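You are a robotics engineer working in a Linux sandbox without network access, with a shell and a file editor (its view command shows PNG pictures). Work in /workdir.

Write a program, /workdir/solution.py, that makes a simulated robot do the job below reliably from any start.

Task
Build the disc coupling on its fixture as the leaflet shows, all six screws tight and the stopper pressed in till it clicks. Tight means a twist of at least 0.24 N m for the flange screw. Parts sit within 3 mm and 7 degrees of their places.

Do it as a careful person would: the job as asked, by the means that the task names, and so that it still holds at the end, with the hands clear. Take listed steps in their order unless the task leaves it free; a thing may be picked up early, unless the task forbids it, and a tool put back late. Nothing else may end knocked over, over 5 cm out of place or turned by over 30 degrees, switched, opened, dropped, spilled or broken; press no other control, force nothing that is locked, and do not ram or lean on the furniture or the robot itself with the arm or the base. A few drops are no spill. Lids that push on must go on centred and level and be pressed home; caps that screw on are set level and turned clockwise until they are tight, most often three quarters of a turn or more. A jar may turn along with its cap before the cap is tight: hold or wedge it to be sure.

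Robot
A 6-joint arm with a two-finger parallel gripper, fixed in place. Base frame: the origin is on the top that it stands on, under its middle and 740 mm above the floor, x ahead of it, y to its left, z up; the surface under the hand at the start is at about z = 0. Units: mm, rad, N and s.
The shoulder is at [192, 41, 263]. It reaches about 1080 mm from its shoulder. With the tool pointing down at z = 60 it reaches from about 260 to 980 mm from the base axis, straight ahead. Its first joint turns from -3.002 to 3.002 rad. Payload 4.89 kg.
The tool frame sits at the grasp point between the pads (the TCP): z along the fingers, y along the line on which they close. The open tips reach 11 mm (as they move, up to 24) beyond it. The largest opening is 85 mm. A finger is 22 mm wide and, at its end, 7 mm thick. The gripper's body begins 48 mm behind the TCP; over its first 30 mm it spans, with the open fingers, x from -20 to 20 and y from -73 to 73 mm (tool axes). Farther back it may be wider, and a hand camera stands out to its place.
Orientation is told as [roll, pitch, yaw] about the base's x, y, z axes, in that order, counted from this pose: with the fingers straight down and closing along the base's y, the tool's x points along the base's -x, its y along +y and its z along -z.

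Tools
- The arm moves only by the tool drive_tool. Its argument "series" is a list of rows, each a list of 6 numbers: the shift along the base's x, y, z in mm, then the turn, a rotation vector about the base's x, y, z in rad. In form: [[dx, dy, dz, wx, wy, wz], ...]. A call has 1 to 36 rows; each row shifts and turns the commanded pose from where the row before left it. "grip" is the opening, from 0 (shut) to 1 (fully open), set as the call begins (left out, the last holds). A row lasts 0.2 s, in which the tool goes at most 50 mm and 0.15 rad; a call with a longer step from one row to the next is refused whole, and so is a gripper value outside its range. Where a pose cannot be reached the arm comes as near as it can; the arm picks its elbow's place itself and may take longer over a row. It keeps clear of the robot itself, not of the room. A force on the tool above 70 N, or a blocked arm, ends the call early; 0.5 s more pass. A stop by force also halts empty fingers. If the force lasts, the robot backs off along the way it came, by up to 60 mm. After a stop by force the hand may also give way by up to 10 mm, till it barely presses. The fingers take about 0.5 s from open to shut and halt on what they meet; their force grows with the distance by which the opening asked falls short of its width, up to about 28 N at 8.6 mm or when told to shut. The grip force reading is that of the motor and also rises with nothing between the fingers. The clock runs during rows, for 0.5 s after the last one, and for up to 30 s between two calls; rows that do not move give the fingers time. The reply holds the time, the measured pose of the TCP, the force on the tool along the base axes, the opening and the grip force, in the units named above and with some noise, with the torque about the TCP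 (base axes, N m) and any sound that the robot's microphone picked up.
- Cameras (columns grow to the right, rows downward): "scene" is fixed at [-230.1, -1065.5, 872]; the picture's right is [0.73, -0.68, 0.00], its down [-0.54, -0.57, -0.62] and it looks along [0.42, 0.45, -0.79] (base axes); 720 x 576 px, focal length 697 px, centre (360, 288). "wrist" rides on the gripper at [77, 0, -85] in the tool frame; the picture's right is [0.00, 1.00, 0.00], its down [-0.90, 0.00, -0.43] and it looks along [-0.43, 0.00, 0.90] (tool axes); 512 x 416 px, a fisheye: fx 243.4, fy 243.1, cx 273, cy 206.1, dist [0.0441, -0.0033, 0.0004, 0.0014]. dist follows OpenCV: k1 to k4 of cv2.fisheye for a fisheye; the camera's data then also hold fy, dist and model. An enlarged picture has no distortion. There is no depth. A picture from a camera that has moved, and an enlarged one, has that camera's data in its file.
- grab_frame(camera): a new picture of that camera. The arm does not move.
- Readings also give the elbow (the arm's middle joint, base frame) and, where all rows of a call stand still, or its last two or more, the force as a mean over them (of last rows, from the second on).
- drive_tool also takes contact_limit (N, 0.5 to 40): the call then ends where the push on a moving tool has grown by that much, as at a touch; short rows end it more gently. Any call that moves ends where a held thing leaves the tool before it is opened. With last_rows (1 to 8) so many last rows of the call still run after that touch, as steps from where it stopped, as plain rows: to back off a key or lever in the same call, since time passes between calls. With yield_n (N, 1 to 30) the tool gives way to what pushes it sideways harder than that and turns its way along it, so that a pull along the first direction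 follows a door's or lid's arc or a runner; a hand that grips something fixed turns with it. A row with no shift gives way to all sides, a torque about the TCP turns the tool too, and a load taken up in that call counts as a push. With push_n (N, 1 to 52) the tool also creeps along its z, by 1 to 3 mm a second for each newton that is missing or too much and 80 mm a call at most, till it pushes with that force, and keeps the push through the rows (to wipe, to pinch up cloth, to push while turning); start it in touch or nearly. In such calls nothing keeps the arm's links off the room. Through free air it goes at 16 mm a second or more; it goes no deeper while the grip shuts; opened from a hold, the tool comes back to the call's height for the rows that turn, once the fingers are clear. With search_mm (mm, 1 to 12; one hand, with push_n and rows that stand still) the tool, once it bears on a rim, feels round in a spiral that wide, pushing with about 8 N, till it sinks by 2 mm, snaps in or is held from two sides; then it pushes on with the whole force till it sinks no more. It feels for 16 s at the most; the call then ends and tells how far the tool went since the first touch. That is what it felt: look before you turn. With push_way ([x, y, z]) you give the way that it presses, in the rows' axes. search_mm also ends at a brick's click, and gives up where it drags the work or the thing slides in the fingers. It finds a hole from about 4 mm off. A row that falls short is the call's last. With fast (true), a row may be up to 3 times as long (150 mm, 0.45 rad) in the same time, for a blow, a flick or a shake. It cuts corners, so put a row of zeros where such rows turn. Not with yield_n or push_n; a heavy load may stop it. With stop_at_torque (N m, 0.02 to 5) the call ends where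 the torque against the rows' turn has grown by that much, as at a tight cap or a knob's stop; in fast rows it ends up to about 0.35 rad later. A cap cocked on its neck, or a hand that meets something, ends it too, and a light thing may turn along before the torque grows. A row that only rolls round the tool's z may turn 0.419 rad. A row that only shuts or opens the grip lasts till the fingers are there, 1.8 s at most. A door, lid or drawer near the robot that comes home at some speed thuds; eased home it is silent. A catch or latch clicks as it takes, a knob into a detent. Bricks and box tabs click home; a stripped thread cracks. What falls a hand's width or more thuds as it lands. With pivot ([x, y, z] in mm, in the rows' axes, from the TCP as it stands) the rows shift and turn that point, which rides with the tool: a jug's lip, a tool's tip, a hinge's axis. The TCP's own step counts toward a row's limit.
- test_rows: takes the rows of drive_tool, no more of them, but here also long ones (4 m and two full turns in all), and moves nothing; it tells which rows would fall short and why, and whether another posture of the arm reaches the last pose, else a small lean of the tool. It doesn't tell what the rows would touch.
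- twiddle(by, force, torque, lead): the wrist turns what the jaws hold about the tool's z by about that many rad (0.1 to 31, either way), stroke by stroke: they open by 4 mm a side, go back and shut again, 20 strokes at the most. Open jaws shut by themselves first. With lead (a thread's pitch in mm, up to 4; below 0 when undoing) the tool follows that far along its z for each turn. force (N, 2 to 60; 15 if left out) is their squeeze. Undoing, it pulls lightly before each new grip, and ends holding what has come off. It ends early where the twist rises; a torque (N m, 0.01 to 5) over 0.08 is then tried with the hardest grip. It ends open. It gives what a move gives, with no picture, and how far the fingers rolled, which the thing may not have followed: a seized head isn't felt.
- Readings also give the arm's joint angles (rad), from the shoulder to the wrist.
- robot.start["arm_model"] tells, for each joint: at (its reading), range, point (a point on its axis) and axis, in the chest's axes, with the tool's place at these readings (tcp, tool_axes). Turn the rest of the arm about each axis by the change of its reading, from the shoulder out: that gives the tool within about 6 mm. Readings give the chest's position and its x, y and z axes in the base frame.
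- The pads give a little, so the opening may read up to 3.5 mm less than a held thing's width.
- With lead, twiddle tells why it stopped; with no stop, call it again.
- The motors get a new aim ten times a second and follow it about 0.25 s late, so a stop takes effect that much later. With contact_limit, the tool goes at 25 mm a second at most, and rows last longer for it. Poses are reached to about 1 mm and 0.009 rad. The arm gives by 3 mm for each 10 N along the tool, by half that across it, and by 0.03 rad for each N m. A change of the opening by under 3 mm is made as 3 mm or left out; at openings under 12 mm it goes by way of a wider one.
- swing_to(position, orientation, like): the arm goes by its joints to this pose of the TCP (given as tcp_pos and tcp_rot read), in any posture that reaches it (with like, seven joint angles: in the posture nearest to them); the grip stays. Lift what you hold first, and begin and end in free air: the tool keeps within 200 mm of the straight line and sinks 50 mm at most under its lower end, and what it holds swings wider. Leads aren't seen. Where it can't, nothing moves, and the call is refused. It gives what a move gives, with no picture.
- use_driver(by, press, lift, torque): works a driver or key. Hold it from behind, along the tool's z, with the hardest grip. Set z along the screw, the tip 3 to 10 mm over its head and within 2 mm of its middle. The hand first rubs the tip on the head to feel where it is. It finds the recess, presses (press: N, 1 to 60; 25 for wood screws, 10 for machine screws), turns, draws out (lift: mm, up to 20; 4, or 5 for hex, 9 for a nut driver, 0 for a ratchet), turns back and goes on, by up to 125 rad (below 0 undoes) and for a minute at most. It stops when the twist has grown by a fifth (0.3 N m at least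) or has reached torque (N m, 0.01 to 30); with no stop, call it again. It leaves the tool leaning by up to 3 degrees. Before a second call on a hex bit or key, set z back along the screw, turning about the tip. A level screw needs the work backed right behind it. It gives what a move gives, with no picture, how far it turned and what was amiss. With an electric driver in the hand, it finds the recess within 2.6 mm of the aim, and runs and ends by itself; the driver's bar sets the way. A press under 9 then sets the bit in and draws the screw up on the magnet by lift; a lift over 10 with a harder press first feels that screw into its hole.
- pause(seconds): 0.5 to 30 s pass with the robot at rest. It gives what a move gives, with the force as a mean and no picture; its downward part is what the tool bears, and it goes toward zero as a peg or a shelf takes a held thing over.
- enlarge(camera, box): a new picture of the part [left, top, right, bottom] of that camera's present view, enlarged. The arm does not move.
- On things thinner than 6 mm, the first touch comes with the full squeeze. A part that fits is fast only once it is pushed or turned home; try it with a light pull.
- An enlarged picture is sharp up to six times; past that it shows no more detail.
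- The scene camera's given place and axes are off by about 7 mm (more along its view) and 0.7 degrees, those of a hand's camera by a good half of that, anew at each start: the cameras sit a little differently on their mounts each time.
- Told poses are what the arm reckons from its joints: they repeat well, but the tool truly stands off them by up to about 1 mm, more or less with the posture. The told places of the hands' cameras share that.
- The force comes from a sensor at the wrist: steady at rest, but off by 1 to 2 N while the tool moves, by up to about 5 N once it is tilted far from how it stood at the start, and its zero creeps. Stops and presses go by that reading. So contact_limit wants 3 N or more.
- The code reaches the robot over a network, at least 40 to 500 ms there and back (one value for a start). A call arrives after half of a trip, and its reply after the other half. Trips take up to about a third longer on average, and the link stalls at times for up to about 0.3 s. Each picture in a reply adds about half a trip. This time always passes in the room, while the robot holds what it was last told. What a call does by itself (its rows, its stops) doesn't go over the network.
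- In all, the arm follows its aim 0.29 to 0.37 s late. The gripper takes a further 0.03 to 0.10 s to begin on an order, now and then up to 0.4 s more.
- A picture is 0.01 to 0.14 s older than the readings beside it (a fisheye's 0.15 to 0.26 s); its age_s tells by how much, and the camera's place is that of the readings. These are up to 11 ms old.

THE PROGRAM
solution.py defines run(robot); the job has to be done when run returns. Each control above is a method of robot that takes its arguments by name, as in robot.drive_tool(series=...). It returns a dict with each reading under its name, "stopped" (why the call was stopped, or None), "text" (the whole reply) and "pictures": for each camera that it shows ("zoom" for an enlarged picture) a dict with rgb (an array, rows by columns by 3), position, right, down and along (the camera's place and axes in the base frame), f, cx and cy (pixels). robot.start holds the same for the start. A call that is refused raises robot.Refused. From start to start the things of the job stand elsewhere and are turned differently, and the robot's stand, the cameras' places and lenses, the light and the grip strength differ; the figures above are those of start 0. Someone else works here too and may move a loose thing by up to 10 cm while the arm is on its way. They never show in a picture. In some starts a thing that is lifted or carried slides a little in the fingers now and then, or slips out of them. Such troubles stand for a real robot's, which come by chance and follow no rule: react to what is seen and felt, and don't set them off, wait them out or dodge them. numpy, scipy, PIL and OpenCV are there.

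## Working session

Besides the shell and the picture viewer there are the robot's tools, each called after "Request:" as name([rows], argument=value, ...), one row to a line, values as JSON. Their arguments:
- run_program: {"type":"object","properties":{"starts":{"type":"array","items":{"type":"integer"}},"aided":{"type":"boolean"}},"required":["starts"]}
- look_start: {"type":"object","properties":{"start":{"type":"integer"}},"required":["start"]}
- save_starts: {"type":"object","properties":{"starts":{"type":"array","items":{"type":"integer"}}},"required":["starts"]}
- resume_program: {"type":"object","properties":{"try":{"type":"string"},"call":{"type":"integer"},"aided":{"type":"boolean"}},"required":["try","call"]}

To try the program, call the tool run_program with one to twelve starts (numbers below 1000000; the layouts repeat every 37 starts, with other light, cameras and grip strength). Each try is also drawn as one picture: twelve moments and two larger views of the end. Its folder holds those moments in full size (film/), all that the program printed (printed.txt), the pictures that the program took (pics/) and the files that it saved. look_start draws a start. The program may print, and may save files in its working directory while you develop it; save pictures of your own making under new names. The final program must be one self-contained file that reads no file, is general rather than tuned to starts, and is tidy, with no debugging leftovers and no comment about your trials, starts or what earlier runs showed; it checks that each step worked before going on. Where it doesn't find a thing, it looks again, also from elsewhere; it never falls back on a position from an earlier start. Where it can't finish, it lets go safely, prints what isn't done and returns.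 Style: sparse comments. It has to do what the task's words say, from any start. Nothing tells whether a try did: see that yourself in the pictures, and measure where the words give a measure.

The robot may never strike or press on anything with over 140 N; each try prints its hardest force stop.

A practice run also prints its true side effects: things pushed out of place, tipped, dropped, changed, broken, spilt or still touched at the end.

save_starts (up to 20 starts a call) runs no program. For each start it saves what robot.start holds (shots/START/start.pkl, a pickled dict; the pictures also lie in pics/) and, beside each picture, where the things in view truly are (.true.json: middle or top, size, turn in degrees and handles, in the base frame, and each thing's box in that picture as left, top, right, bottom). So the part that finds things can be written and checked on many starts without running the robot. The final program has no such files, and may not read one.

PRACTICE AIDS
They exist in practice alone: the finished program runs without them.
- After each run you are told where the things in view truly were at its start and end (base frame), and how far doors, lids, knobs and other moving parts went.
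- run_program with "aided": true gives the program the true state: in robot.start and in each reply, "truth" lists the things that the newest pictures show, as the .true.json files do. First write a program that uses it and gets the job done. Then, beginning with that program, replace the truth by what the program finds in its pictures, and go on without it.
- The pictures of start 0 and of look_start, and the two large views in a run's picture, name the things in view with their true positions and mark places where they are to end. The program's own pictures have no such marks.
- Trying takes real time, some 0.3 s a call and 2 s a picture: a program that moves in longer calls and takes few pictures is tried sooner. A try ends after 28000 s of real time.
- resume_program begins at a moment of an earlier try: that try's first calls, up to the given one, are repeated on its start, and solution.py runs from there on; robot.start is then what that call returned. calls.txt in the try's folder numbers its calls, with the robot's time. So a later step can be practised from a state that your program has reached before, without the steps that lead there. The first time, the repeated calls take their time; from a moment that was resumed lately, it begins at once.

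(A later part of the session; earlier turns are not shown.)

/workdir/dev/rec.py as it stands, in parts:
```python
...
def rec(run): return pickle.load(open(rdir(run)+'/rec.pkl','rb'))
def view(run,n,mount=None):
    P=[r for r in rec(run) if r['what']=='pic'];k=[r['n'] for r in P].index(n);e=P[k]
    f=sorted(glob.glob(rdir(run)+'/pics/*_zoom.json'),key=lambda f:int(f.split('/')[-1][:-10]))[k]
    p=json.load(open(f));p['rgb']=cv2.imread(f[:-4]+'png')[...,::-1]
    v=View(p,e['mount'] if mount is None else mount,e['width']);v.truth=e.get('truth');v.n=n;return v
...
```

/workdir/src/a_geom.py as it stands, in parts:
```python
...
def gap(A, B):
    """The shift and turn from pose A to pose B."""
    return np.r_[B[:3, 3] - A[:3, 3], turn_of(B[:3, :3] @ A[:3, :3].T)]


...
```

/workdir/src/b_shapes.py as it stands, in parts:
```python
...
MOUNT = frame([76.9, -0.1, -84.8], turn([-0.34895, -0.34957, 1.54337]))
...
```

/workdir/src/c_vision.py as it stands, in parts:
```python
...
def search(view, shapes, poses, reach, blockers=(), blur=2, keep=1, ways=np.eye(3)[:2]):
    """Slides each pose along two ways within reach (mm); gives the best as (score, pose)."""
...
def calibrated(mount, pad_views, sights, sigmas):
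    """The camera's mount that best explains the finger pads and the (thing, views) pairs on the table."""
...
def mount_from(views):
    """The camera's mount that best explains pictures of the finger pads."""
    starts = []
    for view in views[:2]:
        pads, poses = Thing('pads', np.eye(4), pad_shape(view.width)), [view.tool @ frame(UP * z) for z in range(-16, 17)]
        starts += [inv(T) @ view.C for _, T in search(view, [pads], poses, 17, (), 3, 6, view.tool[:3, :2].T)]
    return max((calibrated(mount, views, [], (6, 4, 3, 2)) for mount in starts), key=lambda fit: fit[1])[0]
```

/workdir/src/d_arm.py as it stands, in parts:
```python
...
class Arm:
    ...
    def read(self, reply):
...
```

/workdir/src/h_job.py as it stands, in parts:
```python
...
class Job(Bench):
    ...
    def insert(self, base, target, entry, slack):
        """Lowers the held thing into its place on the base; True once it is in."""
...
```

```bash
cd /workdir/dev; python3 lg.py 28:133 0 330 -g "calib|mount|key_fit|< check_hold|> run_down|< run_down|take|stroke\[11|run_down\[|< insert|< look" | cut -c1-190 | head -120
```

```text
62 key_fit 0.97 [290.4 -934.3 4.7] y-85.4 z[0.003 -0.009 1]
62 > take <thick hub [128.7 -432.9 0.3] y89.6> <grip lean0 w36/60 c0>
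#63 t63 go[7 grip=0.71] [129.2 -432.9 76.9] j6 -1.46 F[0 0 -0.2] Tz-0.02 w60.0
#65 t64 take[3] [131.7 -432.8 56.5] j6 -1.45 F[0 0 -0.1] Tz0.0 w60.0
#66 t66 take[5 cl=5] [130.9 -433.4 38.6] j6 -1.46 F[0 0 -0.2] Tz0.0 w60.0
#67 t68 grip[3 grip=0.00] [131.1 -433.2 38.5] j6 -1.46 F[0 0 0.3] Tz0.02 w34.7
#68 t70 rise[5] [131.2 -432.9 84.6] j6 -1.46 F[0 0 -2.6] Tz-0.03 w34.7
68 < take None hold [0 0 38.2] y75.6 z[-0.003 0.005 -1]
69 < check_hold True hold [2.1 -0.2 34.6] y75.4 z[-0.011 0.002 -1]
71 < check_hold True hold [2.1 -0.1 34.6] y75.4 z[-0.01 0.001 -1]
78 < check_hold True hold [2.4 -0.1 34.8] y75.3 z[-0.022 0.001 -1]
82 < insert True
86 > take <bush [205.7 -832.6 -0.1] y-0.0> <grip lean0 w19/34 c0>
#87 t100 go[8 grip=0.40] [205.8 -832.2 67] j6 -0.77 F[0 0 -0.3] Tz-0.01 w34.4
#89 t101 take[3] [207.6 -834.1 44.4] j6 -0.77 F[0 0 -0.4] Tz-0.01 w34.4
#90 t103 take[5 cl=5] [208.2 -833.7 28.7] j6 -0.77 F[0 0 -0.1] Tz0.01 w34.4
#91 t105 grip[3 grip=0.00] [208.2 -833.8 28.8] j6 -0.78 F[0 0 0.3] Tz0.0 w18.9
#92 t106 rise[5] [208.2 -833.7 74.8] j6 -0.78 F[0 0 -0.7] Tz-0.03 w18.9
92 < take None hold [0.3 0 28.9] y135.5 z[0 0 -1]
93 < check_hold True hold [0 -0.2 27.7] y135.5 z[0.029 -0.001 -1]
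95 < check_hold True hold [-0.1 -0.1 27.7] y135.5 z[0.03 -0.001 -1]
99 < insert True
103 > take <bush [172.1 -898.3 0] y0.0> <grip lean0 w19/34 c0>
#104 t125 go[10 grip=0.40] [171.9 -898.7 66.7] j6 -0.55 F[0 0 0.3] Tz-0.01 w33.6
#106 t126 take[3] [173.8 -900 44] j6 -0.55 F[0 0 -0.2] Tz0.0 w33.6
#107 t128 take[5 cl=5] [173.8 -899.7 28.3] j6 -0.54 F[0 0 -0.1] Tz0.0 w33.6
#108 t130 grip[3 grip=0.00] [173.8 -899.7 28.5] j6 -0.54 F[0 0 0.3] Tz-0.02 w18.4
#109 t132 rise[5] [173.9 -900 74.2] j6 -0.54 F[0 0 -0.5] Tz-0.03 w18.4
109 < take None hold [-0.4 0 28.6] y119.7 z[0.002 -0.002 -1]
110 < check_hold True hold [-0.8 -0.2 28.2] y119.7 z[0.01 -0.003 -1]
112 < check_hold True hold [-0.8 -0.2 28.2] y119.7 z[0.015 -0.004 -1]
116 < insert True
120 > take <bush [20.5 -705.3 0] y0.0> <grip lean0 w19/34 c0>
#121 t149 go[7 grip=0.40] [20.5 -705.5 66.5] j6 0.53 F[0 0 -0.2] Tz0.0 w33.6
#123 t151 take[3] [21.4 -706.4 43.9] j6 0.54 F[0 0 -0.1] Tz0.02 w33.6
#124 t152 take[5 cl=5] [20.4 -706.7 28.7] j6 0.54 F[0 0 0.2] Tz0.01 w33.6
#125 t154 grip[3 grip=0.00] [20.4 -706.7 28.8] j6 0.54 F[0 0 0.3] Tz0.01 w18.9
#126 t156 rise[5] [20.4 -706.4 74.3] j6 0.54 F[0 0 -0.8] Tz-0.04 w18.9
126 < take None hold [0.3 0 28.8] y45.0 z[-0.002 0.002 -1]
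127 < check_hold True hold [-0.2 -0.1 28.4] y45.0 z[-0.003 0.002 -1]
129 < check_hold True hold [-0.7 -0.2 28] y45.0 z[0.002 0 -1]
136 < check_hold True hold [-0.8 -0.2 27.9] y45.0 z[0.008 0 -1]
141 < insert True
145 > take <disc [313.6 -532.3 0.2] y81.5> <grip lean0 w83/85 c0>
#146 t187 go[9 grip=1.00] [313.5 -532.1 53.8] j6 2.46 F[0 0 -0.1] Tz0.0 w85.1
#148 t189 take[3] [313 -531.7 27.7] j6 2.45 F[0 0 -0.3] Tz0.01 w85.1
#149 t190 take[4 cl=5] [314.2 -531 15.8] j6 2.45 F[0 0 0.4] Tz0.0 w85.1
#150 t192 grip[3 grip=0.00] [313.7 -530.5 16.1] j6 2.45 F[0 0 0.1] Tz0.02 w82.4
#151 t194 rise[5] [314.1 -530.5 62.4] j6 2.45 F[0 0 -1.2] Tz-0.03 w82.4
151 < take None hold [-0.1 0 16] y-119.8 z[0 0 -1]
152 < check_hold True hold [-1.7 0.3 14.6] y-119.6 z[0.021 0.002 -1]
154 < check_hold True hold [-1.6 0.3 14.5] y-119.5 z[0.023 0.002 -1]
158 < insert True
163 > take <screw [190.3 -704.5 8.7] y-144.4 z[-0.795 -0.569 0.209]> <grip lean52 w18/32 c14>
#164 t211 go[16 grip=0.38] [178.8 -712.9 62.8] j6 0.52 F[2 1 1] Tz-0.01 w32.0
#166 t213 take[3] [179.2 -713.7 47.1] j6 0.50 F[1 1 0.6] Tz-0.01 w32.0
#167 t215 take[6 cl=5] [178.7 -713.5 25.2] j6 0.50 F[1 1 0.6] Tz0.01 w32.0
#168 t217 grip[3 grip=0.00] [178.7 -713.6 25.3] j6 0.51 F[1 1 0.9] Tz-0.01 w17.6
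#169 t218 rise[5] [178.7 -713.5 71.2] j6 0.51 F[2 1 0] Tz0.0 w17.6
169 < take None hold [-4.1 0 21.6] y179.8 z[-0.439 -0.005 -0.899]
170 < check_hold True hold [-4.1 -0.2 19.8] y179.8 z[-0.446 0 -0.895]
172 < check_hold True hold [-4.1 -0.3 19.8] y179.8 z[-0.448 0.001 -0.894]
177 < insert True
181 > take <screw [80.5 -537.3 8.7] y13.1 z[0.953 0.221 0.209]> <grip lean45 w18/32 c11>
#182 t238 go[15 grip=0.38] [93.3 -534.4 64.2] j6 -1.71 F[-1 -1 -1.9] Tz-0.14 w31.7
#184 t240 take[3] [95.1 -533.7 47.5] j6 -1.70 F[-1 -1 -1.8] Tz-0.08 w31.7
#185 t242 take[6 cl=5] [95.2 -533.9 25.7] j6 -1.72 F[-1 -1 -1.7] Tz-0.11 w31.7
#186 t244 grip[3 grip=0.00] [95.2 -533.9 25.6] j6 -1.71 F[-1 -1 -2] Tz-0.11 w17.6
#187 t245 rise[5] [95.1 -533.7 72.4] j6 -1.71 F[-1 -1 -2.6] Tz-0.15 w17.6
187 < take None hold [-3.1 0 20.9] y-179.5 z[-0.542 -0.001 -0.84]
188 < check_hold True hold [-3 -0.3 19.7] y-179.5 z[-0.548 0.001 -0.836]
190 < check_hold True hold [-2.9 -0.2 19.7] y-179.5 z[-0.55 0.001 -0.835]
201 < insert True
205 > take <screw [322.8 -658.2 8.6] y50.0 z[0.629 0.749 0.209]> <grip lean39 w18/32 c9>
#206 t273 go[12 grip=0.38] [329.8 -649.8 64.7] j6 -2.16 F[0 -1 -0.7] Tz-0.06 w31.7
#208 t274 take[3] [331.5 -648.4 47.1] j6 -2.15 F[0 -1 -1.4] Tz-0.07 w31.7
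#209 t276 take[6 cl=5] [331.3 -648.4 27.5] j6 -2.15 F[0 -1 -1.3] Tz-0.05 w31.7
#210 t278 grip[3 grip=0.00] [331.3 -648.4 27.4] j6 -2.15 F[0 -1 -1.2] Tz-0.06 w17.6
#211 t280 rise[5] [331.3 -648.4 73.4] j6 -2.15 F[0 -1 -1.8] Tz-0.11 w17.6
211 < take None hold [-3.4 0 21.4] y-179.8 z[-0.633 0.004 -0.774]
212 < check_hold True hold [-3.7 0 21.2] y-179.8 z[-0.65 0.005 -0.76]
214 < check_hold True hold [-3.6 -0.1 21.2] y-179.8 z[-0.649 0.006 -0.76]
225 < insert True
229 > take <key [290.4 -934.3 4.7] y-85.4 z[0.003 -0.009 1]> <grip lean19 w16/34 c6>
#230 t307 go[15 grip=0.40] [290.4 -935.8 153.9] j6 0.02 F[0 -1 0.1] Tz0.0 w33.6
232 key_fit 0.97 [291.2 -935.3 5.1] y-85.3 z[0.003 -0.007 1]
#233 t308 take[3] [291.9 -937.5 142.3] j6 0.02 F[0 0 -0.1] Tz0.0 w33.6
#234 t311 take[10 cl=5] [292 -937.7 99] j6 0.02 F[0 0 -0.1] Tz-0.04 w33.6
#235 t313 grip[3 grip=0.00] [291.9 -937.4 99.5] j6 0.02 F[0 0 -0.2] Tz-0.03 w15.7
#236 t315 rise[6] [291.9 -937.3 162.7] j6 0.02 F[0 0 -1] Tz-0.04 w15.7
236 < take None hold [32.8 0 88.5] y-180.0 z[-0.333 -0.002 -0.943]
237 key_fit 0.96
237 < check_hold True hold [33.5 -0.4 84.8] y-180.0 z[-0.328 0.003 -0.945]
239 key_fit 0.98
239 < check_hold True hold [33.5 -0.4 84.8] y-180.0 z[-0.326 0.002 -0.945]
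249 < insert True
253 key_fit 0.93 [288.7 -756.6 6.4] y-88.7 z[-0.055 0.084 0.995]
253 > take <key [288.7 -756.6 6.4] y-88.7 z[-0.055 0.084 0.995]> <grip lean6 w16/34 c3>
#254 t338 go[4 grip=0.40] [283.4 -748.1 155.7] j6 0.08 F[1 1 -0.6] Tz-0.01 w34.4
256 key_fit 0.97 [288.3 -757 5.5] y-88.5 z[-0.054 0.083 0.995]
#257 t340 take[3] [283.5 -749.5 145.2] j6 0.08 F[0 0 -0.2] Tz0.0 w34.4
#258 t343 take[11 cl=5] [283.2 -749.5 99.6] j6 0.08 F[0 0 0] Tz-0.01 w34.4
#259 t344 grip[3 grip=0.00] [283.1 -749.7 100] j6 0.07 F[0 0 0.6] Tz-0.02 w15.7
#260 t346 rise[6] [283.2 -749.2 162.8] j6 0.07 F[0 0 -0.9] Tz-0.03 w15.7
260 < take None hold [0.1 0 94.9] y-179.9 z[0.006 0.002 -1]
262 key_fit 0.96
262 < check_hold True hold [0.9 0.1 91.1] y-180.0 z[0.011 0 -1]
266 > run_down [194.39 -567.97 0] 60.81 55.61 0.01
269 < run_down False
275 key_fit 0.96
275 < check_hold True hold [0.5 -0.1 91] y-180.0 z[0.015 0.002 -1]
279 > run_down [194.57 -568.06 0] 59.76 55.61 0.00
282 < run_down False
288 key_fit 0.95
288 < check_hold True hold [0.3 0 91.2] y-180.0 z[0.016 0.001 -1]
292 > run_down [194.61 -568.33 0] 58.70 55.61 0.00
295 < run_down False
301 key_fit 0.94
301 < check_hold True hold [0.2 -0.1 91.1] y-180.0 z[0.018 0.002 -1]
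305 > run_down [194.88 -568.34 0] 57.65 55.61 -0.01
```

```bash
cd /workdir/dev; cat tap.py; cat ../src/d_arm.py
```

```text
# ================================================================ development logging
import pickle, time, sys, traceback
np.set_printoptions(precision=2, suppress=True, linewidth=200)
LOGF = open('log.txt', 'w'); REC = []; JOB = []; TAP = []
def L(*a): print(*a, file=LOGF, flush=True)
def pp(T): return '%s y%.1f z%s' % (np.round(T[:3, 3], 1), np.degrees(yaw_of(T)), np.round(T[:3, 2], 3).tolist())
def who(skip=2):
    f, names = sys._getframe(skip), []
    while f is not None and f.f_code.co_name != 'build':
        n = f.f_code.co_name
        if n not in ('run', 'follow', 'persist', 'step', '<lambda>', '<listcomp>', 'wrapped', 'zoom', 'enlarge', 'call'): names.append(n)
        f = f.f_back
    return '>'.join(names[:4][::-1])
class Tap:
    def __init__(s, robot): s.r = robot; s.start = robot.start; s.Refused = robot.Refused; s.n = 0; s.truth = None; s.t = 0; s.cpu = time.process_time(); s.t0 = time.time()
    def __getattr__(s, name):
        def call(**k):
            cpu = time.process_time() - s.cpu; t = time.time(); s.n += 1
            try: r = getattr(s.r, name)(**k)
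            except s.Refused as e:
                L('#%d REFUSED' % s.n, who(), name, k, e); s.n -= 1; raise
            s.cpu = time.process_time(); s.t = r.get('time', s.t)
            if r.get('truth') and r.get('pictures'): s.truth = r['truth']
            opts = ' '.join('%s=%s' % (a, len(v) if a == 'series' else '%.2f' % v if isinstance(v, float) else v) for a, v in k.items())
            if 'tcp_pos' in r:
                extra = [l for l in r['text'].split('\n') if not l.startswith(('time', 'tcp_', 'contact_force', 'torque', 'width', 'gripper_f', 'joint', 'elbow', 'chest', 'mean force'))]
                L('#%d t%.0f %s [%s] %s j6 %.2f F%s T%s w%.1f g%.0f cpu%.1f dt%.1f %s' % (s.n, s.t, who(), opts, r['tcp_pos'], r['joint angles'][-1], r.get('mean force', r['contact_force']), r['torque'], r['width'], r['gripper_force'], cpu, time.time() - t, ' | '.join(extra)))
                REC.append(dict(what='move', n=s.n, args=k, reply={a: v for a, v in r.items() if a not in ('pictures', 'text', 'truth')}))
            else:
                L('#%d %s pic cpu%.1f' % (s.n, who(), cpu))
                REC.append(dict(what='pic', n=s.n, who=who(), width=JOB[0].arm.width if JOB else 85.1, mount=JOB[0].arm.mount if JOB else None, truth=r.get('truth')))
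            return r
        return call
TRUE_NAMES = {'thick hub': 'thick lobed hub', 'thin hub': 'thin lobed hub', 'disc': 'flex disc', 'bush': 'spacer bush', 'screw': 'flange screw', 'stopper': 'bore stopper'}
def versus(thing):
    c = [t for t in TAP[0].truth or [] if t['name'] == TRUE_NAMES.get(thing.kind)]
    if not c: return ''
    t = min(c, key=lambda t: norm(thing.middle - t['centre']))
    return 'err%s tilt%s' % (np.round(thing.middle - t['centre'], 1), t['tilt'])
def kept(things): return [(t.kind, t.T.copy()) for t in things if t.kind in SHAPES]
def state():
    j = JOB[0]
    return dict(things=kept(j.things), built=[j.things.index(t) for t in j.built if t in j.things], mount=j.arm.mount, held=j.things.index(j.held) if j.held in j.things else None,
                hold=j.hold, grip=j.grip and tuple(j.grip), aim=j.arm.aim, key_yaw=j.key_yaw, n=TAP[0].n)
def dump(): pickle.dump(REC, open('rec.pkl', 'wb'))
_refine, _fitted, _heights = refine, fitted, heights_seen
def refine(views, shapes, T, loose, blockers=(), *a, **k):
    r = _refine(views, shapes, T, loose, blockers, *a, **k); name = sys._getframe(1).f_code.co_name
    if name == 'held_part': name = 'check_hold'
    if name not in ('fitted', 'key_fit'):
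        L('    refine(%s) %s score %.2f moved %s %s %s' % (name, shapes[0].kind, r[1], np.round(gap(T, r[0])[:3], 2), np.round(gap(T, r[0])[3:], 3).tolist(), versus(Thing(shapes[0].kind, r[0]))))
        REC.append(dict(what='fit', who=name, n=TAP[0].n, kind=shapes[0].kind, T0=T, T=r[0], score=r[1], others=kept(blockers), loose=loose))
    return r
def fitted(views, kind, poses, reach, others, loose, *a, **k):
    r = _fitted(views, kind, poses, reach, others, loose, *a, **k); name = sys._getframe(1).f_code.co_name
    if name in ('fit_part', 'take_stock') or TAP[0].n and name not in ('best_rest', 'find'):
        T = poses[len(poses) // 2]
        L('    fitted(%s) %s score %.2f moved %s %s %s' % (name, kind, r[0], np.round(gap(T, r[1].T)[:3], 2), np.round(gap(T, r[1].T)[3:], 3).tolist(), versus(r[1])))
        REC.append(dict(what='fit', who=name, n=TAP[0].n, kind=kind, T0=T, T=r[1].T, score=r[0], others=kept(others), loose=loose))
    return r
_key_fit = key_fit
def key_fit(views, T, along, spread, others, *a):
    r = _key_fit(views, T, along, spread, others, *a); name = sys._getframe(1).f_code.co_name
    if name == 'held_key': name = 'check_hold'
    if name in ('fit_key', 'check_hold'):
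        if name == 'fit_key': L('    key_fit %.2f %s' % (r[0], pp(r[1].T)))
        else: L('    key_fit %.2f' % r[0])
        REC.append(dict(what='fit', who=name, n=TAP[0].n, kind='key', T0=T, T=r[1].T, score=r[0], others=kept(others), loose=spread))
    return r
_find = find
def find(kind, *a, **k):
    r = _find(kind, *a, **k)
    for score, t in r: L('    found %s %.2f %s %s' % (kind, score, pp(t.T), versus(t)))
    return r
def heights_seen(*a):
    H = _heights(*a); REC.append(dict(what='heights', H=H.astype(np.int16))); return H
def describe(v):
    if isinstance(v, Thing): return '<%s %s>' % (v.kind, pp(v.T))
    if isinstance(v, Grip): return '<grip lean%.0f w%.0f/%.0f c%.0f>' % (np.degrees(lean_of(v.tool)), v.width, v.opening, v.cost)
    if isinstance(v, np.ndarray): return pp(v) if v.shape == (4, 4) else str(v)
    if isinstance(v, (list, tuple)): return '[%d]' % len(v)
    return '%.2f' % v if isinstance(v, float) else '' if callable(v) else str(v)
def trace(name):
    f = getattr(Job, name)
    def wrapped(self, *a, **k):
        L('  > %s %s' % (name, ' '.join(describe(v) for v in a)))
        if name in ('persist', 'fetch', 'stroke', 'set_aside', 'look_about', 'move_key'): REC.append(dict(state(), what='state', who=name)); dump()
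        try: r = f(self, *a, **k)
        except (Mishap, Trouble) as e:
            L('  < %s !! %s' % (name, e)); raise
        L('  < %s %s%s' % (name, describe(r), ' hold ' + pp(self.hold) if name in ('take', 'check_hold') else ''))
        return r
    setattr(Job, name, wrapped)
for _n in ('persist fetch take insert lower confirm set_down set_aside look_about check_hold stroke run_down wrench draw_key press move_key stow_key stands_upright drag').split():
    if hasattr(Job, _n): trace(_n)
_init = Job.__init__
def _job_init(self, robot): _init(self, robot); JOB.append(self)
Job.__init__ = _job_init
_run = run
def run(robot):
    TAP.append(Tap(robot))
    try: _run(TAP[0])
    except Exception: L(traceback.format_exc()); print(traceback.format_exc()[-700:])
    finally:
        if JOB: REC.append(dict(state(), what='state', who='end'))
        dump(); print('calls %d, robot %.0f s, real %.0f s' % (TAP[0].n, TAP[0].t, time.time() - TAP[0].t0))


# ---------------------------------------------------------------- the arm

DOWN = np.diag([-1.0, 1.0, -1.0])
FIRST_AXIS = np.array([60.0, 0.0, 263.0])
UPPER_ARM, FOREARM, WRIST_OFFSET, WRIST_LINK, TOOL_LENGTH = 425.0, 392.0, 134.0, 100.0, 242.1
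JOINT_LOW = np.array([-2.9, -1.5, 0.16, -1.05, 0.3, -2.98])
JOINT_HIGH = np.array([2.9, 1.85, 2.55, 4.6, 2.84, 2.98])


def solve_arm(T):
    """Joint angles (elbow up) and the centres of elbow and wrist joints, or None out of reach."""
    x, z = T[:3, 0], T[:3, 2]
    wrist = T[:3, 3] - TOOL_LENGTH * z
    w = wrist - FIRST_AXIS
    if np.hypot(w[0], w[1]) < 2 * WRIST_OFFSET:
        return None
    q1 = azimuth(w) - np.arcsin(WRIST_OFFSET / np.hypot(w[0], w[1]))
    out, side = heading(q1), heading(q1 + TAU / 4)
    link = unit(np.cross(z, side))
    far, high = (w - WRIST_LINK * link) @ out, (w - WRIST_LINK * link)[2]
    bend = (far ** 2 + high ** 2 - UPPER_ARM ** 2 - FOREARM ** 2) / (2 * UPPER_ARM * FOREARM)
    if abs(bend) > 1:
        return None
    q3 = np.arccos(bend)
    q2 = np.arctan2(far, high) - np.arctan2(FOREARM * np.sin(q3), UPPER_ARM + FOREARM * bend)
    q4 = q2 + q3 + np.arctan2(link[2], link @ out)
    q5 = np.arccos(np.clip(z @ side, -1, 1))
    q6 = np.arctan2(np.cross(-link, x) @ z, -link @ x)
    elbow = FIRST_AXIS + UPPER_ARM * (np.sin(q2) * out + np.cos(q2) * UP)
    second = wrist - WRIST_LINK * link
    return np.array([q1, q2, q3, q4, q5, q6]), np.array([elbow, second - WRIST_OFFSET * side, second, wrist])


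def allowed(q):
    """Within the joints' ranges, and with the elbow clear of the mast that stands behind the arm."""
    mast = np.interp(q[1], [0.48, 0.72, 0.85, 0.9, 0.95], [-1.87, -2.0, -2.12, -2.22, -2.9])
    return bool(((q > JOINT_LOW) & (q < JOINT_HIGH)).all() and q[0] > mast)


def reachable(T):
    found = solve_arm(T)
    return found is not None and allowed(found[0])


def rolled(T, a):
    return T @ frame([0, 0, 0], turn(UP * a))


def swung(T, a):
    """The pose after a turn of the first joint."""
    return frame(FIRST_AXIS) @ flat(0, 0, 0, a) @ frame(-FIRST_AXIS) @ T


def steps_between(A, B, step, twist):
    """Poses from A to B on a straight line, the last joint turning the way that its range allows."""
    d = B[:3, 3] - A[:3, 3]
    lean = turn_of(swing(A[:3, 2], B[:3, 2])) if angle(A[:3, 2], B[:3, 2]) > 1e-5 else np.zeros(3)
    roll = yaw_of(inv(frame(B[:3, 3], turn(lean) @ A[:3, :3])) @ B)

    def at(t, roll):
        return rolled(frame(A[:3, 3] + t * d, turn(t * lean) @ A[:3, :3]), t * roll)
    joints = [solve_arm(at(t, roll)) for t in np.linspace(0, 1, 2 + int(abs(roll) * 2 + norm(d) / 150))]
    last = np.array([j[0][5] for j in joints if j is not None])
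    if len(last) > 1:
        roll += TAU * round((last[-1] - np.unwrap(last)[-1]) / TAU)
    n = int(max(1, np.ceil(norm(d) / step), np.ceil(np.hypot(norm(lean), roll) / twist)))
    return [at(t, roll) for t in np.linspace(0, 1, n + 1)[1:]]


class Arm:
    """Rows move the commanded pose, so that pose (aim) is reckoned beside the measured one (T)."""

    def __init__(self, robot):
        self.robot = robot
        self.mount, self.clicked = MOUNT, False
        self.lens = robot.start['pictures']['wrist']
        self.read(robot.start)
        self.aim, self.agreed = self.T, 1

    def read(self, reply):
        self.reply = reply
        self.T = frame(reply['tcp_pos'], Rotation.from_euler('xyz', reply['tcp_rot']).as_matrix() @ DOWN)
        self.width = reply['width']
        self.force = np.array(reply.get('mean force', reply['contact_force']), float)
        self.torque = np.array(reply['torque'], float)
        self.roll = reply['joint angles'][-1]
        self.clicked |= any(line.startswith('heard') and ('snap' in line or 'click' in line)
                            for line in reply.get('text', '').split('\n'))
        return reply

    def run(self, poses, free=False, **options):
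        """One row to each pose. Gives True when all rows ran."""
        for k in range(0, len(poses), 36):
            rows, aim = [], self.aim
            for T in poses[k:k + 36]:
                row = gap(aim, T)
                row = np.r_[row[:3].round(1), row[3:].round(3)]
                rows.append([float(v) for v in row])
                aim = nudged(aim, row)
            reply = self.read(self.robot.drive_tool(series=rows, **options))
            options.pop('grip', None)
            self.aim, off = aim, gap(aim, self.T)
            short = reply['stopped'] or 'out of reach' in reply['text']
            if short or 'search_mm' in options:
                self.aim, self.agreed = self.T, 0
            elif 'push_n' in options:
                self.aim, self.agreed = shifted(aim, UP * off[2]), 0
            elif free:
                self.agreed = 1 if norm(off[:3]) > 1.6 or norm(off[3:]) > 0.015 else self.agreed + 1
                self.aim = nudged(aim, off / min(self.agreed, 5))
            if short:
                return False
        return True

    def follow(self, poses, step=45.0, twist=0.14, rest=0, **options):
        path = [self.aim]
        for T in poses:
            path += steps_between(path[-1], T, step, twist)
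        return self.run(path[1:] + path[-1:] * rest, **options)

    def grip(self, width, rest=3):
        self.run([self.aim] * rest, grip=float(np.clip(width / 85.1, 0, 1)))

    def zoom(self, points, margin=4.0):
        """An enlarged wrist picture that holds these points, or None if they are out of view."""
        q = carry(inv(self.T @ self.mount), points)
        lens = self.lens
        uv = fisheye(q, lens['dist']) * [lens['f'], lens['fy']] + [lens['cx'], lens['cy']]
        size = np.array(lens['rgb'].shape[1::-1])
        uv = np.clip(uv, 0, size)
        pad = margin * lens['f'] / np.linalg.norm(q, axis=1).min()
        middle, half = (uv.max(0) + uv.min(0)) / 2, max(np.ptp(uv, axis=0).max() / 2 + pad, 43)
        if not ((middle > 15) & (middle < size - 15)).all():
            return None
        return self.enlarge([*np.maximum(middle - half, 0), *np.minimum(middle + half, size)])

    def enlarge(self, box):
        reply = self.robot.enlarge(camera='wrist', box=[int(round(v)) for v in box])
        return View(reply['pictures']['zoom'], self.mount, self.width)
```

```bash
cd /workdir/dev; cat ../src/c_vision.py; cat t61.py
```

```text
# ---------------------------------------------------------------- pictures and model fitting

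# How far, in pixels, each round of a fit looks for an edge.
FAR, CLOSE = (5, 4, 3, 2, 2, 1.5, 1.5), (8, 6, 5, 4, 3, 2, 2, 1.5, 1.5)


class View:
    """An enlarged wrist picture; mount is where the camera truly sits on the tool."""

    def __init__(self, picture, mount, width):
        self.rgb = np.ascontiguousarray(picture['rgb'][..., :3], np.uint8)
        self.size = np.array(self.rgb.shape[1::-1])
        self.f = float(picture['f'])
        self.centre = np.array([picture['cx'], picture['cy']], float)
        u, _, v = np.linalg.svd(np.column_stack([picture[k] for k in ('right', 'down', 'along')]))
        self.tool = frame(picture['position'], u @ v) @ inv(MOUNT)
        self.C, self.width = self.tool @ mount, width
        self.hand = Thing('hand', self.tool, hand_shape(width))
        self._maps, self._open = {}, 1.0

    @property
    def eye(self):
        return self.C[:3, 3]

    def project(self, P):
        q = (np.asarray(P, float) - self.eye) @ self.C[:3, :3]
        return q[..., :2] / np.maximum(q[..., 2:], 1e-3) * self.f + self.centre

    def inside(self, uv, margin=0):
        return ((uv >= margin) & (uv <= self.size - 1 - margin)).all(-1)

    def scale(self, point):
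        """Pixels to the millimetre at a point."""
        return self.f / np.maximum((point - self.eye) @ self.C[:3, 2], 1.0)

    def hidden(self, P, blockers):
        hidden = np.zeros(len(P), bool)
        lifted = P + 0.8 * unit(self.eye - P)
        for thing in filter(None, [*blockers, self.hand]):
            local = inv(thing.T)
            hidden |= thing.shape.hides(carry(local, lifted), carry(local, self.eye), 0.4 * (thing is self.hand))
        return hidden

    @cached_property
    def labels(self):
        """The colour class of each pixel, judged against the green mat."""
        L = np.log(cv2.GaussianBlur(self.rgb.astype(np.float32), (0, 0), 1.5) + 6)
        green, warm, value = L[..., 1] - (L[..., 0] + L[..., 2]) / 2, L[..., 0] - L[..., 2], L.mean(2)
        mat = (green > 0.11) & (green < 0.25) & (np.abs(warm) < 0.3)
        green0, warm0, value0 = (np.median(x[mat]) for x in (green, warm, value)) if mat.mean() > 0.03 \
            else (0.15, 0.0, np.median(value))
        glare = L[..., 0] > np.log(252)
        classes = {RED: (green < -0.25) & (warm > 0.3), WARM: warm > warm0 + 0.5 - 0.3 * glare,
                   BLUE: warm < warm0 - 0.5, DARK: value < value0 - 0.9,
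                   MAT: (np.abs(green - green0) < 0.42 * green0) & (np.abs(warm - warm0) < 0.2)}
        return np.select(list(classes.values()), list(classes), GREY).astype(np.uint8)

    @cached_property
    def open_labels(self):
        """The labels without the part of the picture that the open fingers reach into."""
        v, u = np.mgrid[:self.size[1], :self.size[0]]
        a, b, c = MOUNT[:3, :3].T @ [1.0, 0.0, 0.66]
        return self.labels * (a * (u - self.centre[0]) + b * (v - self.centre[1]) + c * self.f > 0)

    def labels_at(self, P, blockers=()):
        uv = self.project(P)
        seen = self.inside(uv) & ~self.hidden(P, blockers)
        u, v = np.round(uv * seen[:, None]).astype(int).T
        return self.labels[v, u] * seen

    @cached_property
    def tone(self):
        """The picture with its darks stretched, so that edges count alike in light and shade."""
        return np.sqrt(cv2.GaussianBlur(self.rgb.astype(np.float32), (0, 0), 0.9) + 6) * 20

    def slopes(self):
        dx, dy = (cv2.Sobel(self.tone, cv2.CV_32F, *d, scale=0.125) for d in ((1, 0), (0, 1)))
        return [(a * b).sum(2) for a, b in ((dx, dx), (dx, dy), (dy, dy))]

    @cached_property
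    def grain(self):
        xx, _, yy = self.slopes()
        return max(2.0, 3.2 * float(np.sqrt(np.median(xx + yy))))

    def oriented(self, blur):
        """For eight directions, how near each pixel is to an edge that runs across it."""
        if blur not in self._maps:
            (xx, xy, yy), maps = self.slopes(), []
            for a in np.arange(8) * np.pi / 8:
                across = xx * float(np.cos(a) ** 2) + xy * float(np.sin(2 * a)) + yy * float(np.sin(a) ** 2)
                edge = cv2.blur(np.maximum(3 * across - 2 * (xx + yy), 0) / (xx + yy + self.grain ** 2), (3, 3))
                edge = cv2.dilate(edge * self._open, np.ones((2 * blur + 1,) * 2, np.uint8))
                maps.append((cv2.GaussianBlur(edge, (0, 0), 0.5 + 0.6 * blur) * 255).astype(np.uint8))
            self._maps[blur] = np.pad(np.stack(maps), ((0, 0), (1, 1), (1, 1)))
        return self._maps[blur]

    def pass_over(self, things):
        """Keeps the edges of these things out of all searches."""
        self._maps, self._open = {}, np.ones(self.rgb.shape[:2], np.float32)
        P, uv, normal, _ = traced(self, things, np.eye(4))
        for u, along, scale in zip(uv, normal[:, ::-1] * [-1, 1], self.scale(P)):
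            ends = [tuple(map(int, (u + side * scale * along).round())) for side in (-1, 1)]
            cv2.line(self._open, *ends, 0, int(3 + scale))

    def edge_offsets(self, uv, normal, sigma):
        """For each point, the offset to the likeliest edge along its normal, and that edge's strength."""
        reach = int(3 * sigma) + 3
        s = np.arange(-reach, reach + 1)
        along = normal[:, ::-1] * [-1, 1]
        Q = uv[:, None, None] + s[:, None, None] * normal[:, None, None] + \
            np.array([[-2.0], [0.0], [2.0]]) * along[:, None, None]
        profile = sample(self.tone, Q).mean(2)
        g = np.linalg.norm(profile[:, 2:] - profile[:, :-2], axis=2) / 2
        a, b, c = g[:, :-2], g[:, 1:-1], g[:, 2:]
        peak = (b > a) & (b >= c)
        offset = s[2:-2] + np.where(peak, 0.5 * (a - c) / np.minimum(a - 2 * b + c, -1e-6), 0)
        strength = peak * b ** 2 / (b ** 2 + (0.7 * self.grain) ** 2)
        liking = strength * np.sqrt(b / (b.max(1, keepdims=True) + 1e-6)) * np.exp(-0.5 * (offset / sigma) ** 2)
        best = np.arange(len(uv)), liking.argmax(1)
        return offset[best], strength[best]


def fisheye(q, dist):
    r = np.maximum(np.linalg.norm(q[..., :2], axis=-1, keepdims=True), 1e-9)
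    t = np.arctan2(r, q[..., 2:])
    return q[..., :2] / r * t * (1 + sum(k * t ** (2 * i + 2) for i, k in enumerate(dist)))


def sample(image, uv):
    flat_uv = np.asarray(uv, np.float32).reshape(-1, 2)
    rows = -(-len(flat_uv) // 1024) or 1
    grid = np.resize(flat_uv if len(flat_uv) else np.zeros((1, 2), np.float32), (rows, 1024, 2))
    out = cv2.remap(image, grid, None, cv2.INTER_LINEAR, borderMode=cv2.BORDER_REPLICATE)
    return out.reshape(rows * 1024, -1)[:len(flat_uv)].reshape(np.shape(uv)[:-1] + image.shape[2:])


def traced(view, shapes, T, blockers=()):
    """The visible edge points of things placed in frame T: world points, pixels, normals, weights."""
    found = []
    for thing in shapes:
        pose = T @ thing.T
        P, way, weight = thing.shape.outline(carry(inv(pose), view.eye))
        P, way = carry(pose, P), way @ pose[:3, :3].T
        uv = view.project(P)
        keep = view.inside(uv, 4)
        others = [Thing(o.kind, T @ o.T, o.shape) for o in shapes if o is not thing]
        keep[keep] = ~view.hidden(P[keep], others + list(blockers))
        along = unit(view.project(P[keep] + 0.1 * way[keep]) - uv[keep])
        found.append((P[keep], uv[keep], along[:, ::-1] * [-1, 1], weight[keep]))
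    return [np.concatenate(part) for part in zip(*found)]


def model(kind):
    return [Thing(kind, np.eye(4))]


def search(view, shapes, poses, reach, blockers=(), blur=2, keep=1, ways=np.eye(3)[:2]):
    """Slides each pose along two ways within reach (mm); gives the best as (score, pose)."""
    maps, found = view.oriented(blur), [(0.0, poses[0])]
    for T in poses:
        P, uv, normal, weight = traced(view, shapes, T, blockers)
        if len(P) < 12:
            continue
        middle = P.mean(0)
        every = max(1, len(P) // 160)
        P, uv, normal, weight = P[::every], uv[::every], normal[::every], weight[::every]
        step = 1.2 * blur / view.scale(middle)
        g = np.arange(-np.ceil(reach / step), np.ceil(reach / step) + 1) * step
        d = np.stack(np.meshgrid(g, g), -1).reshape(-1, 2)
        d = d[np.linalg.norm(d, axis=1) <= reach + step]
        slope = np.stack([view.project(P + e) - uv for e in ways])
        at = np.clip(uv + 1.5 + (d @ slope.reshape(2, -1)).reshape(len(d), -1, 2), 0, view.size + 1).astype(int)
        bins = np.round(np.arctan2(normal[:, 1], normal[:, 0]) * 8 / np.pi).astype(int) % 8
        score = maps[bins, at[..., 1], at[..., 0]] @ weight / (weight.sum() + 3) / 255
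        k = score.argmax()
        found.append((float(score[k]), shifted(T, d[k] @ ways)))
    return sorted(found, key=lambda f: -f[0])[:keep]


def measured(view, shapes, T, blockers, sigma):
    """Edge points, their pixels' slopes to a shift, and the offsets, strengths and weights of the edges found."""
    P, uv, normal, weight = traced(view, shapes, T, blockers)
    G = np.column_stack([((view.project(P + 0.01 * e) - uv) * normal).sum(1) / 0.01 for e in np.eye(3)])
    return (P, G, *view.edge_offsets(uv, normal, sigma), weight)


def solved(rows, prior, away, sigma):
    """One robust least-squares step, and the share of the outline that then lies on edges."""
    J, offset, strength, weight = (np.concatenate(part) for part in zip(*rows))
    d = np.zeros(len(away))
    for _ in range(4):
        w = weight * strength / (1 + ((offset - J @ d) / (0.6 * sigma)) ** 2) ** 2
        d = np.linalg.solve(J.T @ (J * w[:, None]) + prior, J.T @ (w * offset) - prior @ away)
    return d, float(weight @ (strength * (np.abs(offset - J @ d) < 2.0)) / (weight.sum() + 3))


def refine(views, shapes, T, loose, blockers=(), axes=np.eye(3), sigmas=CLOSE):
    """Fits the pose to the pictures' edges; loose is how far it may shift along and turn about the axes."""
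    anchor = T
    stiffness = np.kron(np.eye(2), axes.T) / np.maximum(loose, 1e-5)[:, None]
    score = 0.0
    for sigma in sigmas:
        rows = [(np.hstack([G, np.cross(P - T[:3, 3], G)]), *rest)
                for P, G, *rest in (measured(view, shapes, T, blockers, sigma) for view in views)]
        if sum(len(row[1]) for row in rows) < 12:
            return T, 0.0
        d, score = solved(rows, 6.0 * stiffness.T @ stiffness, gap(anchor, T), sigma)
        T = nudged(T, d)
    return T, score


def calibrated(mount, pad_views, sights, sigmas):
    """The camera's mount that best explains the finger pads and the (thing, views) pairs on the table."""
    loose = np.r_[[4.0] * 3, [0.008] * 3, [100.0, 100.0, 1.0] * len(sights)]
    for sigma in sigmas:
        pairs = [(view, -1, Thing('pads', view.tool, pad_shape(view.width))) for view in pad_views]
        pairs += [(view, k, thing) for k, (thing, views) in enumerate(sights) for view in views]
        rows = []
        for view, k, thing in pairs:
            view.C = view.tool @ mount
            P, G, offset, strength, weight = measured(view, [thing], np.eye(4), (), sigma)
            J, R = np.zeros((len(P), len(loose))), view.tool[:3, :3]
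            J[:, :6] = -np.hstack([G @ R, np.cross(P - view.eye, G) @ R])
            if k >= 0:
                J[:, 6 + 3 * k:9 + 3 * k] = np.column_stack([G[:, :2], np.cross(P - thing.T[:3, 3], G)[:, 2]])
            rows.append((J, offset, strength, weight))
        away = np.r_[gap(MOUNT, mount), np.zeros(len(loose) - 6)]
        d, score = solved(rows, np.diag(6.0 / loose ** 2), away, sigma)
        mount = nudged(mount, d[:6])
        for (thing, _), (x, y, yaw) in zip(sights, d[6:].reshape(-1, 3)):
            thing.T = nudged(thing.T, np.array([x, y, 0, 0, 0, yaw]))
    return mount, score


def mount_from(views):
    """The camera's mount that best explains pictures of the finger pads."""
    starts = []
    for view in views[:2]:
        pads, poses = Thing('pads', np.eye(4), pad_shape(view.width)), [view.tool @ frame(UP * z) for z in range(-16, 17)]
        starts += [inv(T) @ view.C for _, T in search(view, [pads], poses, 17, (), 3, 6, view.tool[:3, :2].T)]
    return max((calibrated(mount, views, [], (6, 4, 3, 2)) for mount in starts), key=lambda fit: fit[1])[0]
from rec import *
for d in sorted(glob.glob('/workdir/runs/02[3-9]*/rec.pkl')):
    run=d.split('/')[3];R=rec(run);S=[r for r in R if r['what']=='state'][-1]
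    V=[view(run,r['n'],MOUNT) for r in [r for r in R if r['what']=='pic'][:3]]
    for v in V: v.hand=None
    t=time.time();m=mount_from(V);m,s=calibrated(m,V,[],(2,));print(run,'%.2f'%s,gap(MOUNT,m)[:3].round(1),'vs final',gap(S['mount'],m)[:3].round(1),'%.1fs'%(time.time()-t))
```

```bash
cd /workdir/dev; cat > t65.py <<'E'
import re,glob,sys,pickle,numpy as np
sys.path.insert(0,'/workdir')
for d in sorted(glob.glob('/workdir/runs/02[78]_start*')):
    L=open(d+'/log.txt').read().split('\n'); out=[]; kind=None; h0=None
    for l in L:
        m=re.search(r'> take <([a-z ]+) \[.*<grip lean(\d+)',l)
        if m: kind=m.group(1); lean=int(m.group(2))
        m=re.search(r'< take None hold \[([^\]]*)\]',l)
        if m: h0=np.array(m.group(1).split(),float)
        m=re.search(r'< check_hold True hold \[([^\]]*)\]',l)
        if m and h0 is not None:
            h=np.array(m.group(1).split(),float)
            if lean<8: out.append((kind,h-h0))
            h0=None
    s=''
    for k in ('thick hub','thin hub','disc','bush','key'):
        v=[x for kk,x in out if kk==k]
        if v: s+=' %s %s'%(k[:5],np.round(np.median(v,0)[[0,2]],1))
    print(d[-12:],s)
E
python3 t65.py
```

```text
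027_start112  thick [-0.3 -0.1] thin  [ 0.  -0.1] disc [0.2 0.2] bush [-0.2 -0.1] key [-0.6  0. ]
027_start113  thick [0.2 0. ] thin  [-0.2 -0.1] disc [0.  0.1] bush [-0.3 -0.3] key [-0.6 -0.5]
027_start114  thin  [0.4 0.3] disc [-0.2  0. ] bush [-0.1 -0.1] key [-0.1 -0.2]
027_start115  thick [-0.1 -0.1] thin  [0.5 0.3] disc [ 0.  -0.1] bush [-0.3 -0.2] key [0.  0.2]
027_start116  thin  [0.3 0.1] disc [0.4 0.3] bush [-0.2 -0.2] key [-0.4  0. ]
027_start117  disc [0. 0.] bush [-0.3 -0.2] key [-0.7 -0.4]
027_start118  thick [0.1 0.1] thin  [0.2 0. ] disc [0.3 0. ] bush [-0.3 -0.2] key [-0.7  0.1]
027_start119  thick [-0.3 -0.1] thin  [-0.3 -0.1] disc [-0.2 -0.2] bush [-0.4 -0.3] key [-1.3  0.3]
027_start121  thick [0.4 0.3] thin  [0.2 0.1] disc [0.1 0.1] bush [0.2 0.1] key [-0.4  0.1]
027_start122  thick [-0.5 -0.1]
027_start123  thick [-0.1 -0.1] disc [0.1 0. ] bush [-0.2 -0.1]
027_start125  thin  [0.  0.1] disc [0.1 0.1] bush [-0.2 -0.1] key [-0.9  0.4]
028_start126  thick [-0.2 -0.2] thin  [ 0.1 -0.1] disc [-0.1 -0.1] bush [-0.6 -0.5] key [-1.5  0.5]
028_start127  thick [0. 0.] thin  [-0.2 -0.2] disc [-0.2 -0.1] bush [-0.2 -0.2] key [-0.7 -0.4]
028_start128  thick [-0.2 -0.1] disc [0.4 0.2] bush [-0.3 -0.2] key [-0.6 -0.2]
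028_start129  thick [0.5 0.2] thin  [0.3 0.2] disc [0.3 0.2] bush [0.1 0.1] key [-0.1 -0.2]
028_start130  thick [0.1 0.1] thin  [-0.4 -0.3] disc [ 0.  -0.1] bush [-0.4 -0.3] key [-1.5  0.3]
028_start132  thin  [-0.1 -0.1] disc [-0.2 -0.1] bush [-0.2 -0.1] key [-0.4 -0.5]
028_start133  thick [ 2.1 -3.6] disc [-1.6 -1.4] bush [-0.4 -0.4] key [ 0.8 -3.8]
028_start134  thick [0. 0.] thin  [0.2 0.1] disc [-0.3 -0.2] bush [-0.2 -0.1] key [-0.2  0.1]
028_start135  thick [0.2 0.2] thin  [0.1 0. ] bush [0. 0.] key [-0.5  0.2]
028_start136  thin  [0.2 0.1] disc [-0.2  0. ] bush [-0.2 -0.1] key [-0.5  1.4]
028_start137  disc [0.1 0. ] bush [-0.2 -0.1] key [-0.8 -0. ]
028_start139  thick [0.1 0. ] thin  [0.1 0.1] disc [-0.2 -0.2] bush [ 0.  -0.1] key [-1.   0.1]
```

```bash
cd /workdir/dev; cat rec.py | head -60; cat > t66.py <<'E'
from rec import *
for d in sorted(glob.glob('/workdir/runs/028*/rec.pkl')):
    run=d.split('/')[3];R=rec(run);S=[r for r in R if r['what']=='state'][-1]
    V=[view(run,r['n'],MOUNT) for r in [r for r in R if r['what']=='pic'][:3]]
    for v in V: v.hand=None
    t=time.time();m=mount_from(V);m,s=calibrated(m,V,[],(2,));m2,s2=calibrated(S['mount'],V,[],(2,))
    ms=[];
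    for r in R:
        if r['what']=='pic' and r['mount'] is not None and (not ms or abs(ms[-1]-r['mount']).max()>1e-6): ms.append(r['mount'])
    print(run,'%.2f %.2f'%(s,s2),*[np.round(gap(MOUNT,x)*[1,1,1,1e3,1e3,1e3],1) for x in ms[1:]])
E
python3 t66.py
```

```text
from lib import *
from functools import lru_cache
def rdir(run): return '/workdir/runs/'+(run if 'start' in run else '%03d_start%s'%(int(run.split(':')[0]),run.split(':')[1]))
@lru_cache(None)
def rec(run): return pickle.load(open(rdir(run)+'/rec.pkl','rb'))
def view(run,n,mount=None):
    P=[r for r in rec(run) if r['what']=='pic'];k=[r['n'] for r in P].index(n);e=P[k]
    f=sorted(glob.glob(rdir(run)+'/pics/*_zoom.json'),key=lambda f:int(f.split('/')[-1][:-10]))[k]
    p=json.load(open(f));p['rgb']=cv2.imread(f[:-4]+'png')[...,::-1]
    v=View(p,e['mount'] if mount is None else mount,e['width']);v.truth=e.get('truth');v.n=n;return v
def fits(run,n=None,who=None,kind=None): return [r for r in rec(run) if r['what']=='fit' and n in (None,r['n']) and who in (None,r['who']) and kind in (None,r['kind'])]
def things(k): return [Thing(*t) for t in k]
def label(im,s):
    cv2.putText(im,s,(3,14),0,0.5,(0,0,0),3);cv2.putText(im,s,(3,14),0,0.5,(255,255,255),1);return im
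def sheet(ims,out,cols=3,h=420):
    ims=[cv2.resize(i,(int(i.shape[1]*h/i.shape[0]),h),interpolation=cv2.INTER_AREA) for i in ims];rows=[np.hstack(ims[i:i+cols]) for i in range(0,len(ims),cols)];w=max(r.shape[1] for r in rows)
    cv2.imwrite('/workdir/v/'+out+'.png',np.vstack([np.pad(r,((0,0),(0,w-r.shape[1]),(0,0))) for r in rows]))
if __name__=='__main__':
    ims=[];run=None;h=420;cols=3
    for a in sys.argv[1:]:
        if ':' in a: run=a;continue
        if a[0]=='h': h=int(a[1:]);continue
        if a[0]=='c': cols=int(a[1:]);continue
        n=int(a.rstrip('r'));v=view(run,n);im=overlay(v,model('bush'),frame([0,0,5000]),gain=1.2);s=''
        for f in ([] if a[-1]=='r' else fits(run,n)[-1:]):
            overlay(v,model(f['kind']),f['T'],things(f['others']),im=im,col=(0,255,0) if f['kind']=='key' else (0,0,255));s='%s %.2f'%(f['who'],f['score'])
        ims.append(label(im,'%s #%d %s'%(run,n,s)))
    sheet(ims,'o',cols,h)
028_start126 0.95 0.94 [ 6.8  2.5 -5.5 -1.3 -0.2 -5.7] [ 7.4  2.3 -5.5 -2.6 -4.6 -6.1] [ 7.5  2.3 -5.5 -3.2 -4.4 -6.3]
028_start127 0.95 0.94 [ 2.2  0.5 -0.9  1.9  2.5 -4.3] [ 2.4  0.8 -0.6  3.9 -0.5 -2.6] [ 2.6  0.7 -0.4  2.8  0.4 -3.2]
028_start128 0.93 0.93 [-1.2  1.4  4.1 -1.6  1.2 -3.8] [-1.3  1.4  4.  -2.   2.8 -3.8] [-1.2  1.3  4.  -2.4  1.8 -4.3]
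028_start129 0.96 0.96 [-0.9 -0.2 -5.1  2.2 -0.6 -4.7] [-0.5 -0.1 -4.3  2.8 -5.5 -4.3] [-0.4 -0.1 -4.6  2.7 -6.4 -4.4]
028_start130 0.96 0.94 [ 1.4 -2.1  4.6  1.5 -3.3 -5.5] [ 1.7 -2.   4.7  0.8 -6.4 -4.5] [ 2.  -1.9  4.6  1.8 -7.5 -4.5]
028_start132 0.95 0.95 [-2.1  0.5  2.6  0.3  4.3 -6.6] [-2.3  0.6  2.6  0.2  6.8 -4.9] [-2.3  0.5  2.5 -0.2  6.9 -5.1]
028_start133 0.98 0.82 [ 5.6  3.2 -7.9 -1.4 -0.  -3. ] [  5.7   3.7 -12.    1.1  -0.6   1.1] [  5.6   4.1 -11.9   4.    1.5   1.9]
028_start134 0.95 0.95 [ 4.  -1.5 -7.3  1.7  2.4 -2.3] [ 3.7 -1.7 -7.7  0.3  6.5 -2.6] [ 3.8 -1.7 -7.9  0.4  5.4 -2.7]
028_start135 0.98 0.98 [-2.3  0.5  5.1  1.1  1.2 -6.9] [-2.   0.5  4.4 -0.6 -1.8 -5.6] [-2.   0.5  4.4  0.6 -1.  -5.4]
028_start136 0.97 0.97 [ 2.3  0.2  2.5 -1.9  1.9 -1.2] [ 2.6  0.1  2.6 -2.9 -1.8 -1.4] [ 2.8  0.2  2.5 -2.3 -2.6 -1.3]
028_start137 0.96 0.96 [ 0.4 -2.5 -9.2 -1.2 -1.4  0.6] [ 0.7 -2.3 -9.2 -1.1 -3.   3.8] [ 0.8 -2.5 -9.4 -2.3 -3.8  3.4]
028_start139 0.96 0.96 [ 1.5 -2.5 -1.4 -5.5 -0.3  1.3] [ 1.6 -2.6 -1.6 -7.1  0.2  2.3] [ 1.9 -2.5 -1.7 -6.9 -0.6  2.3]
```

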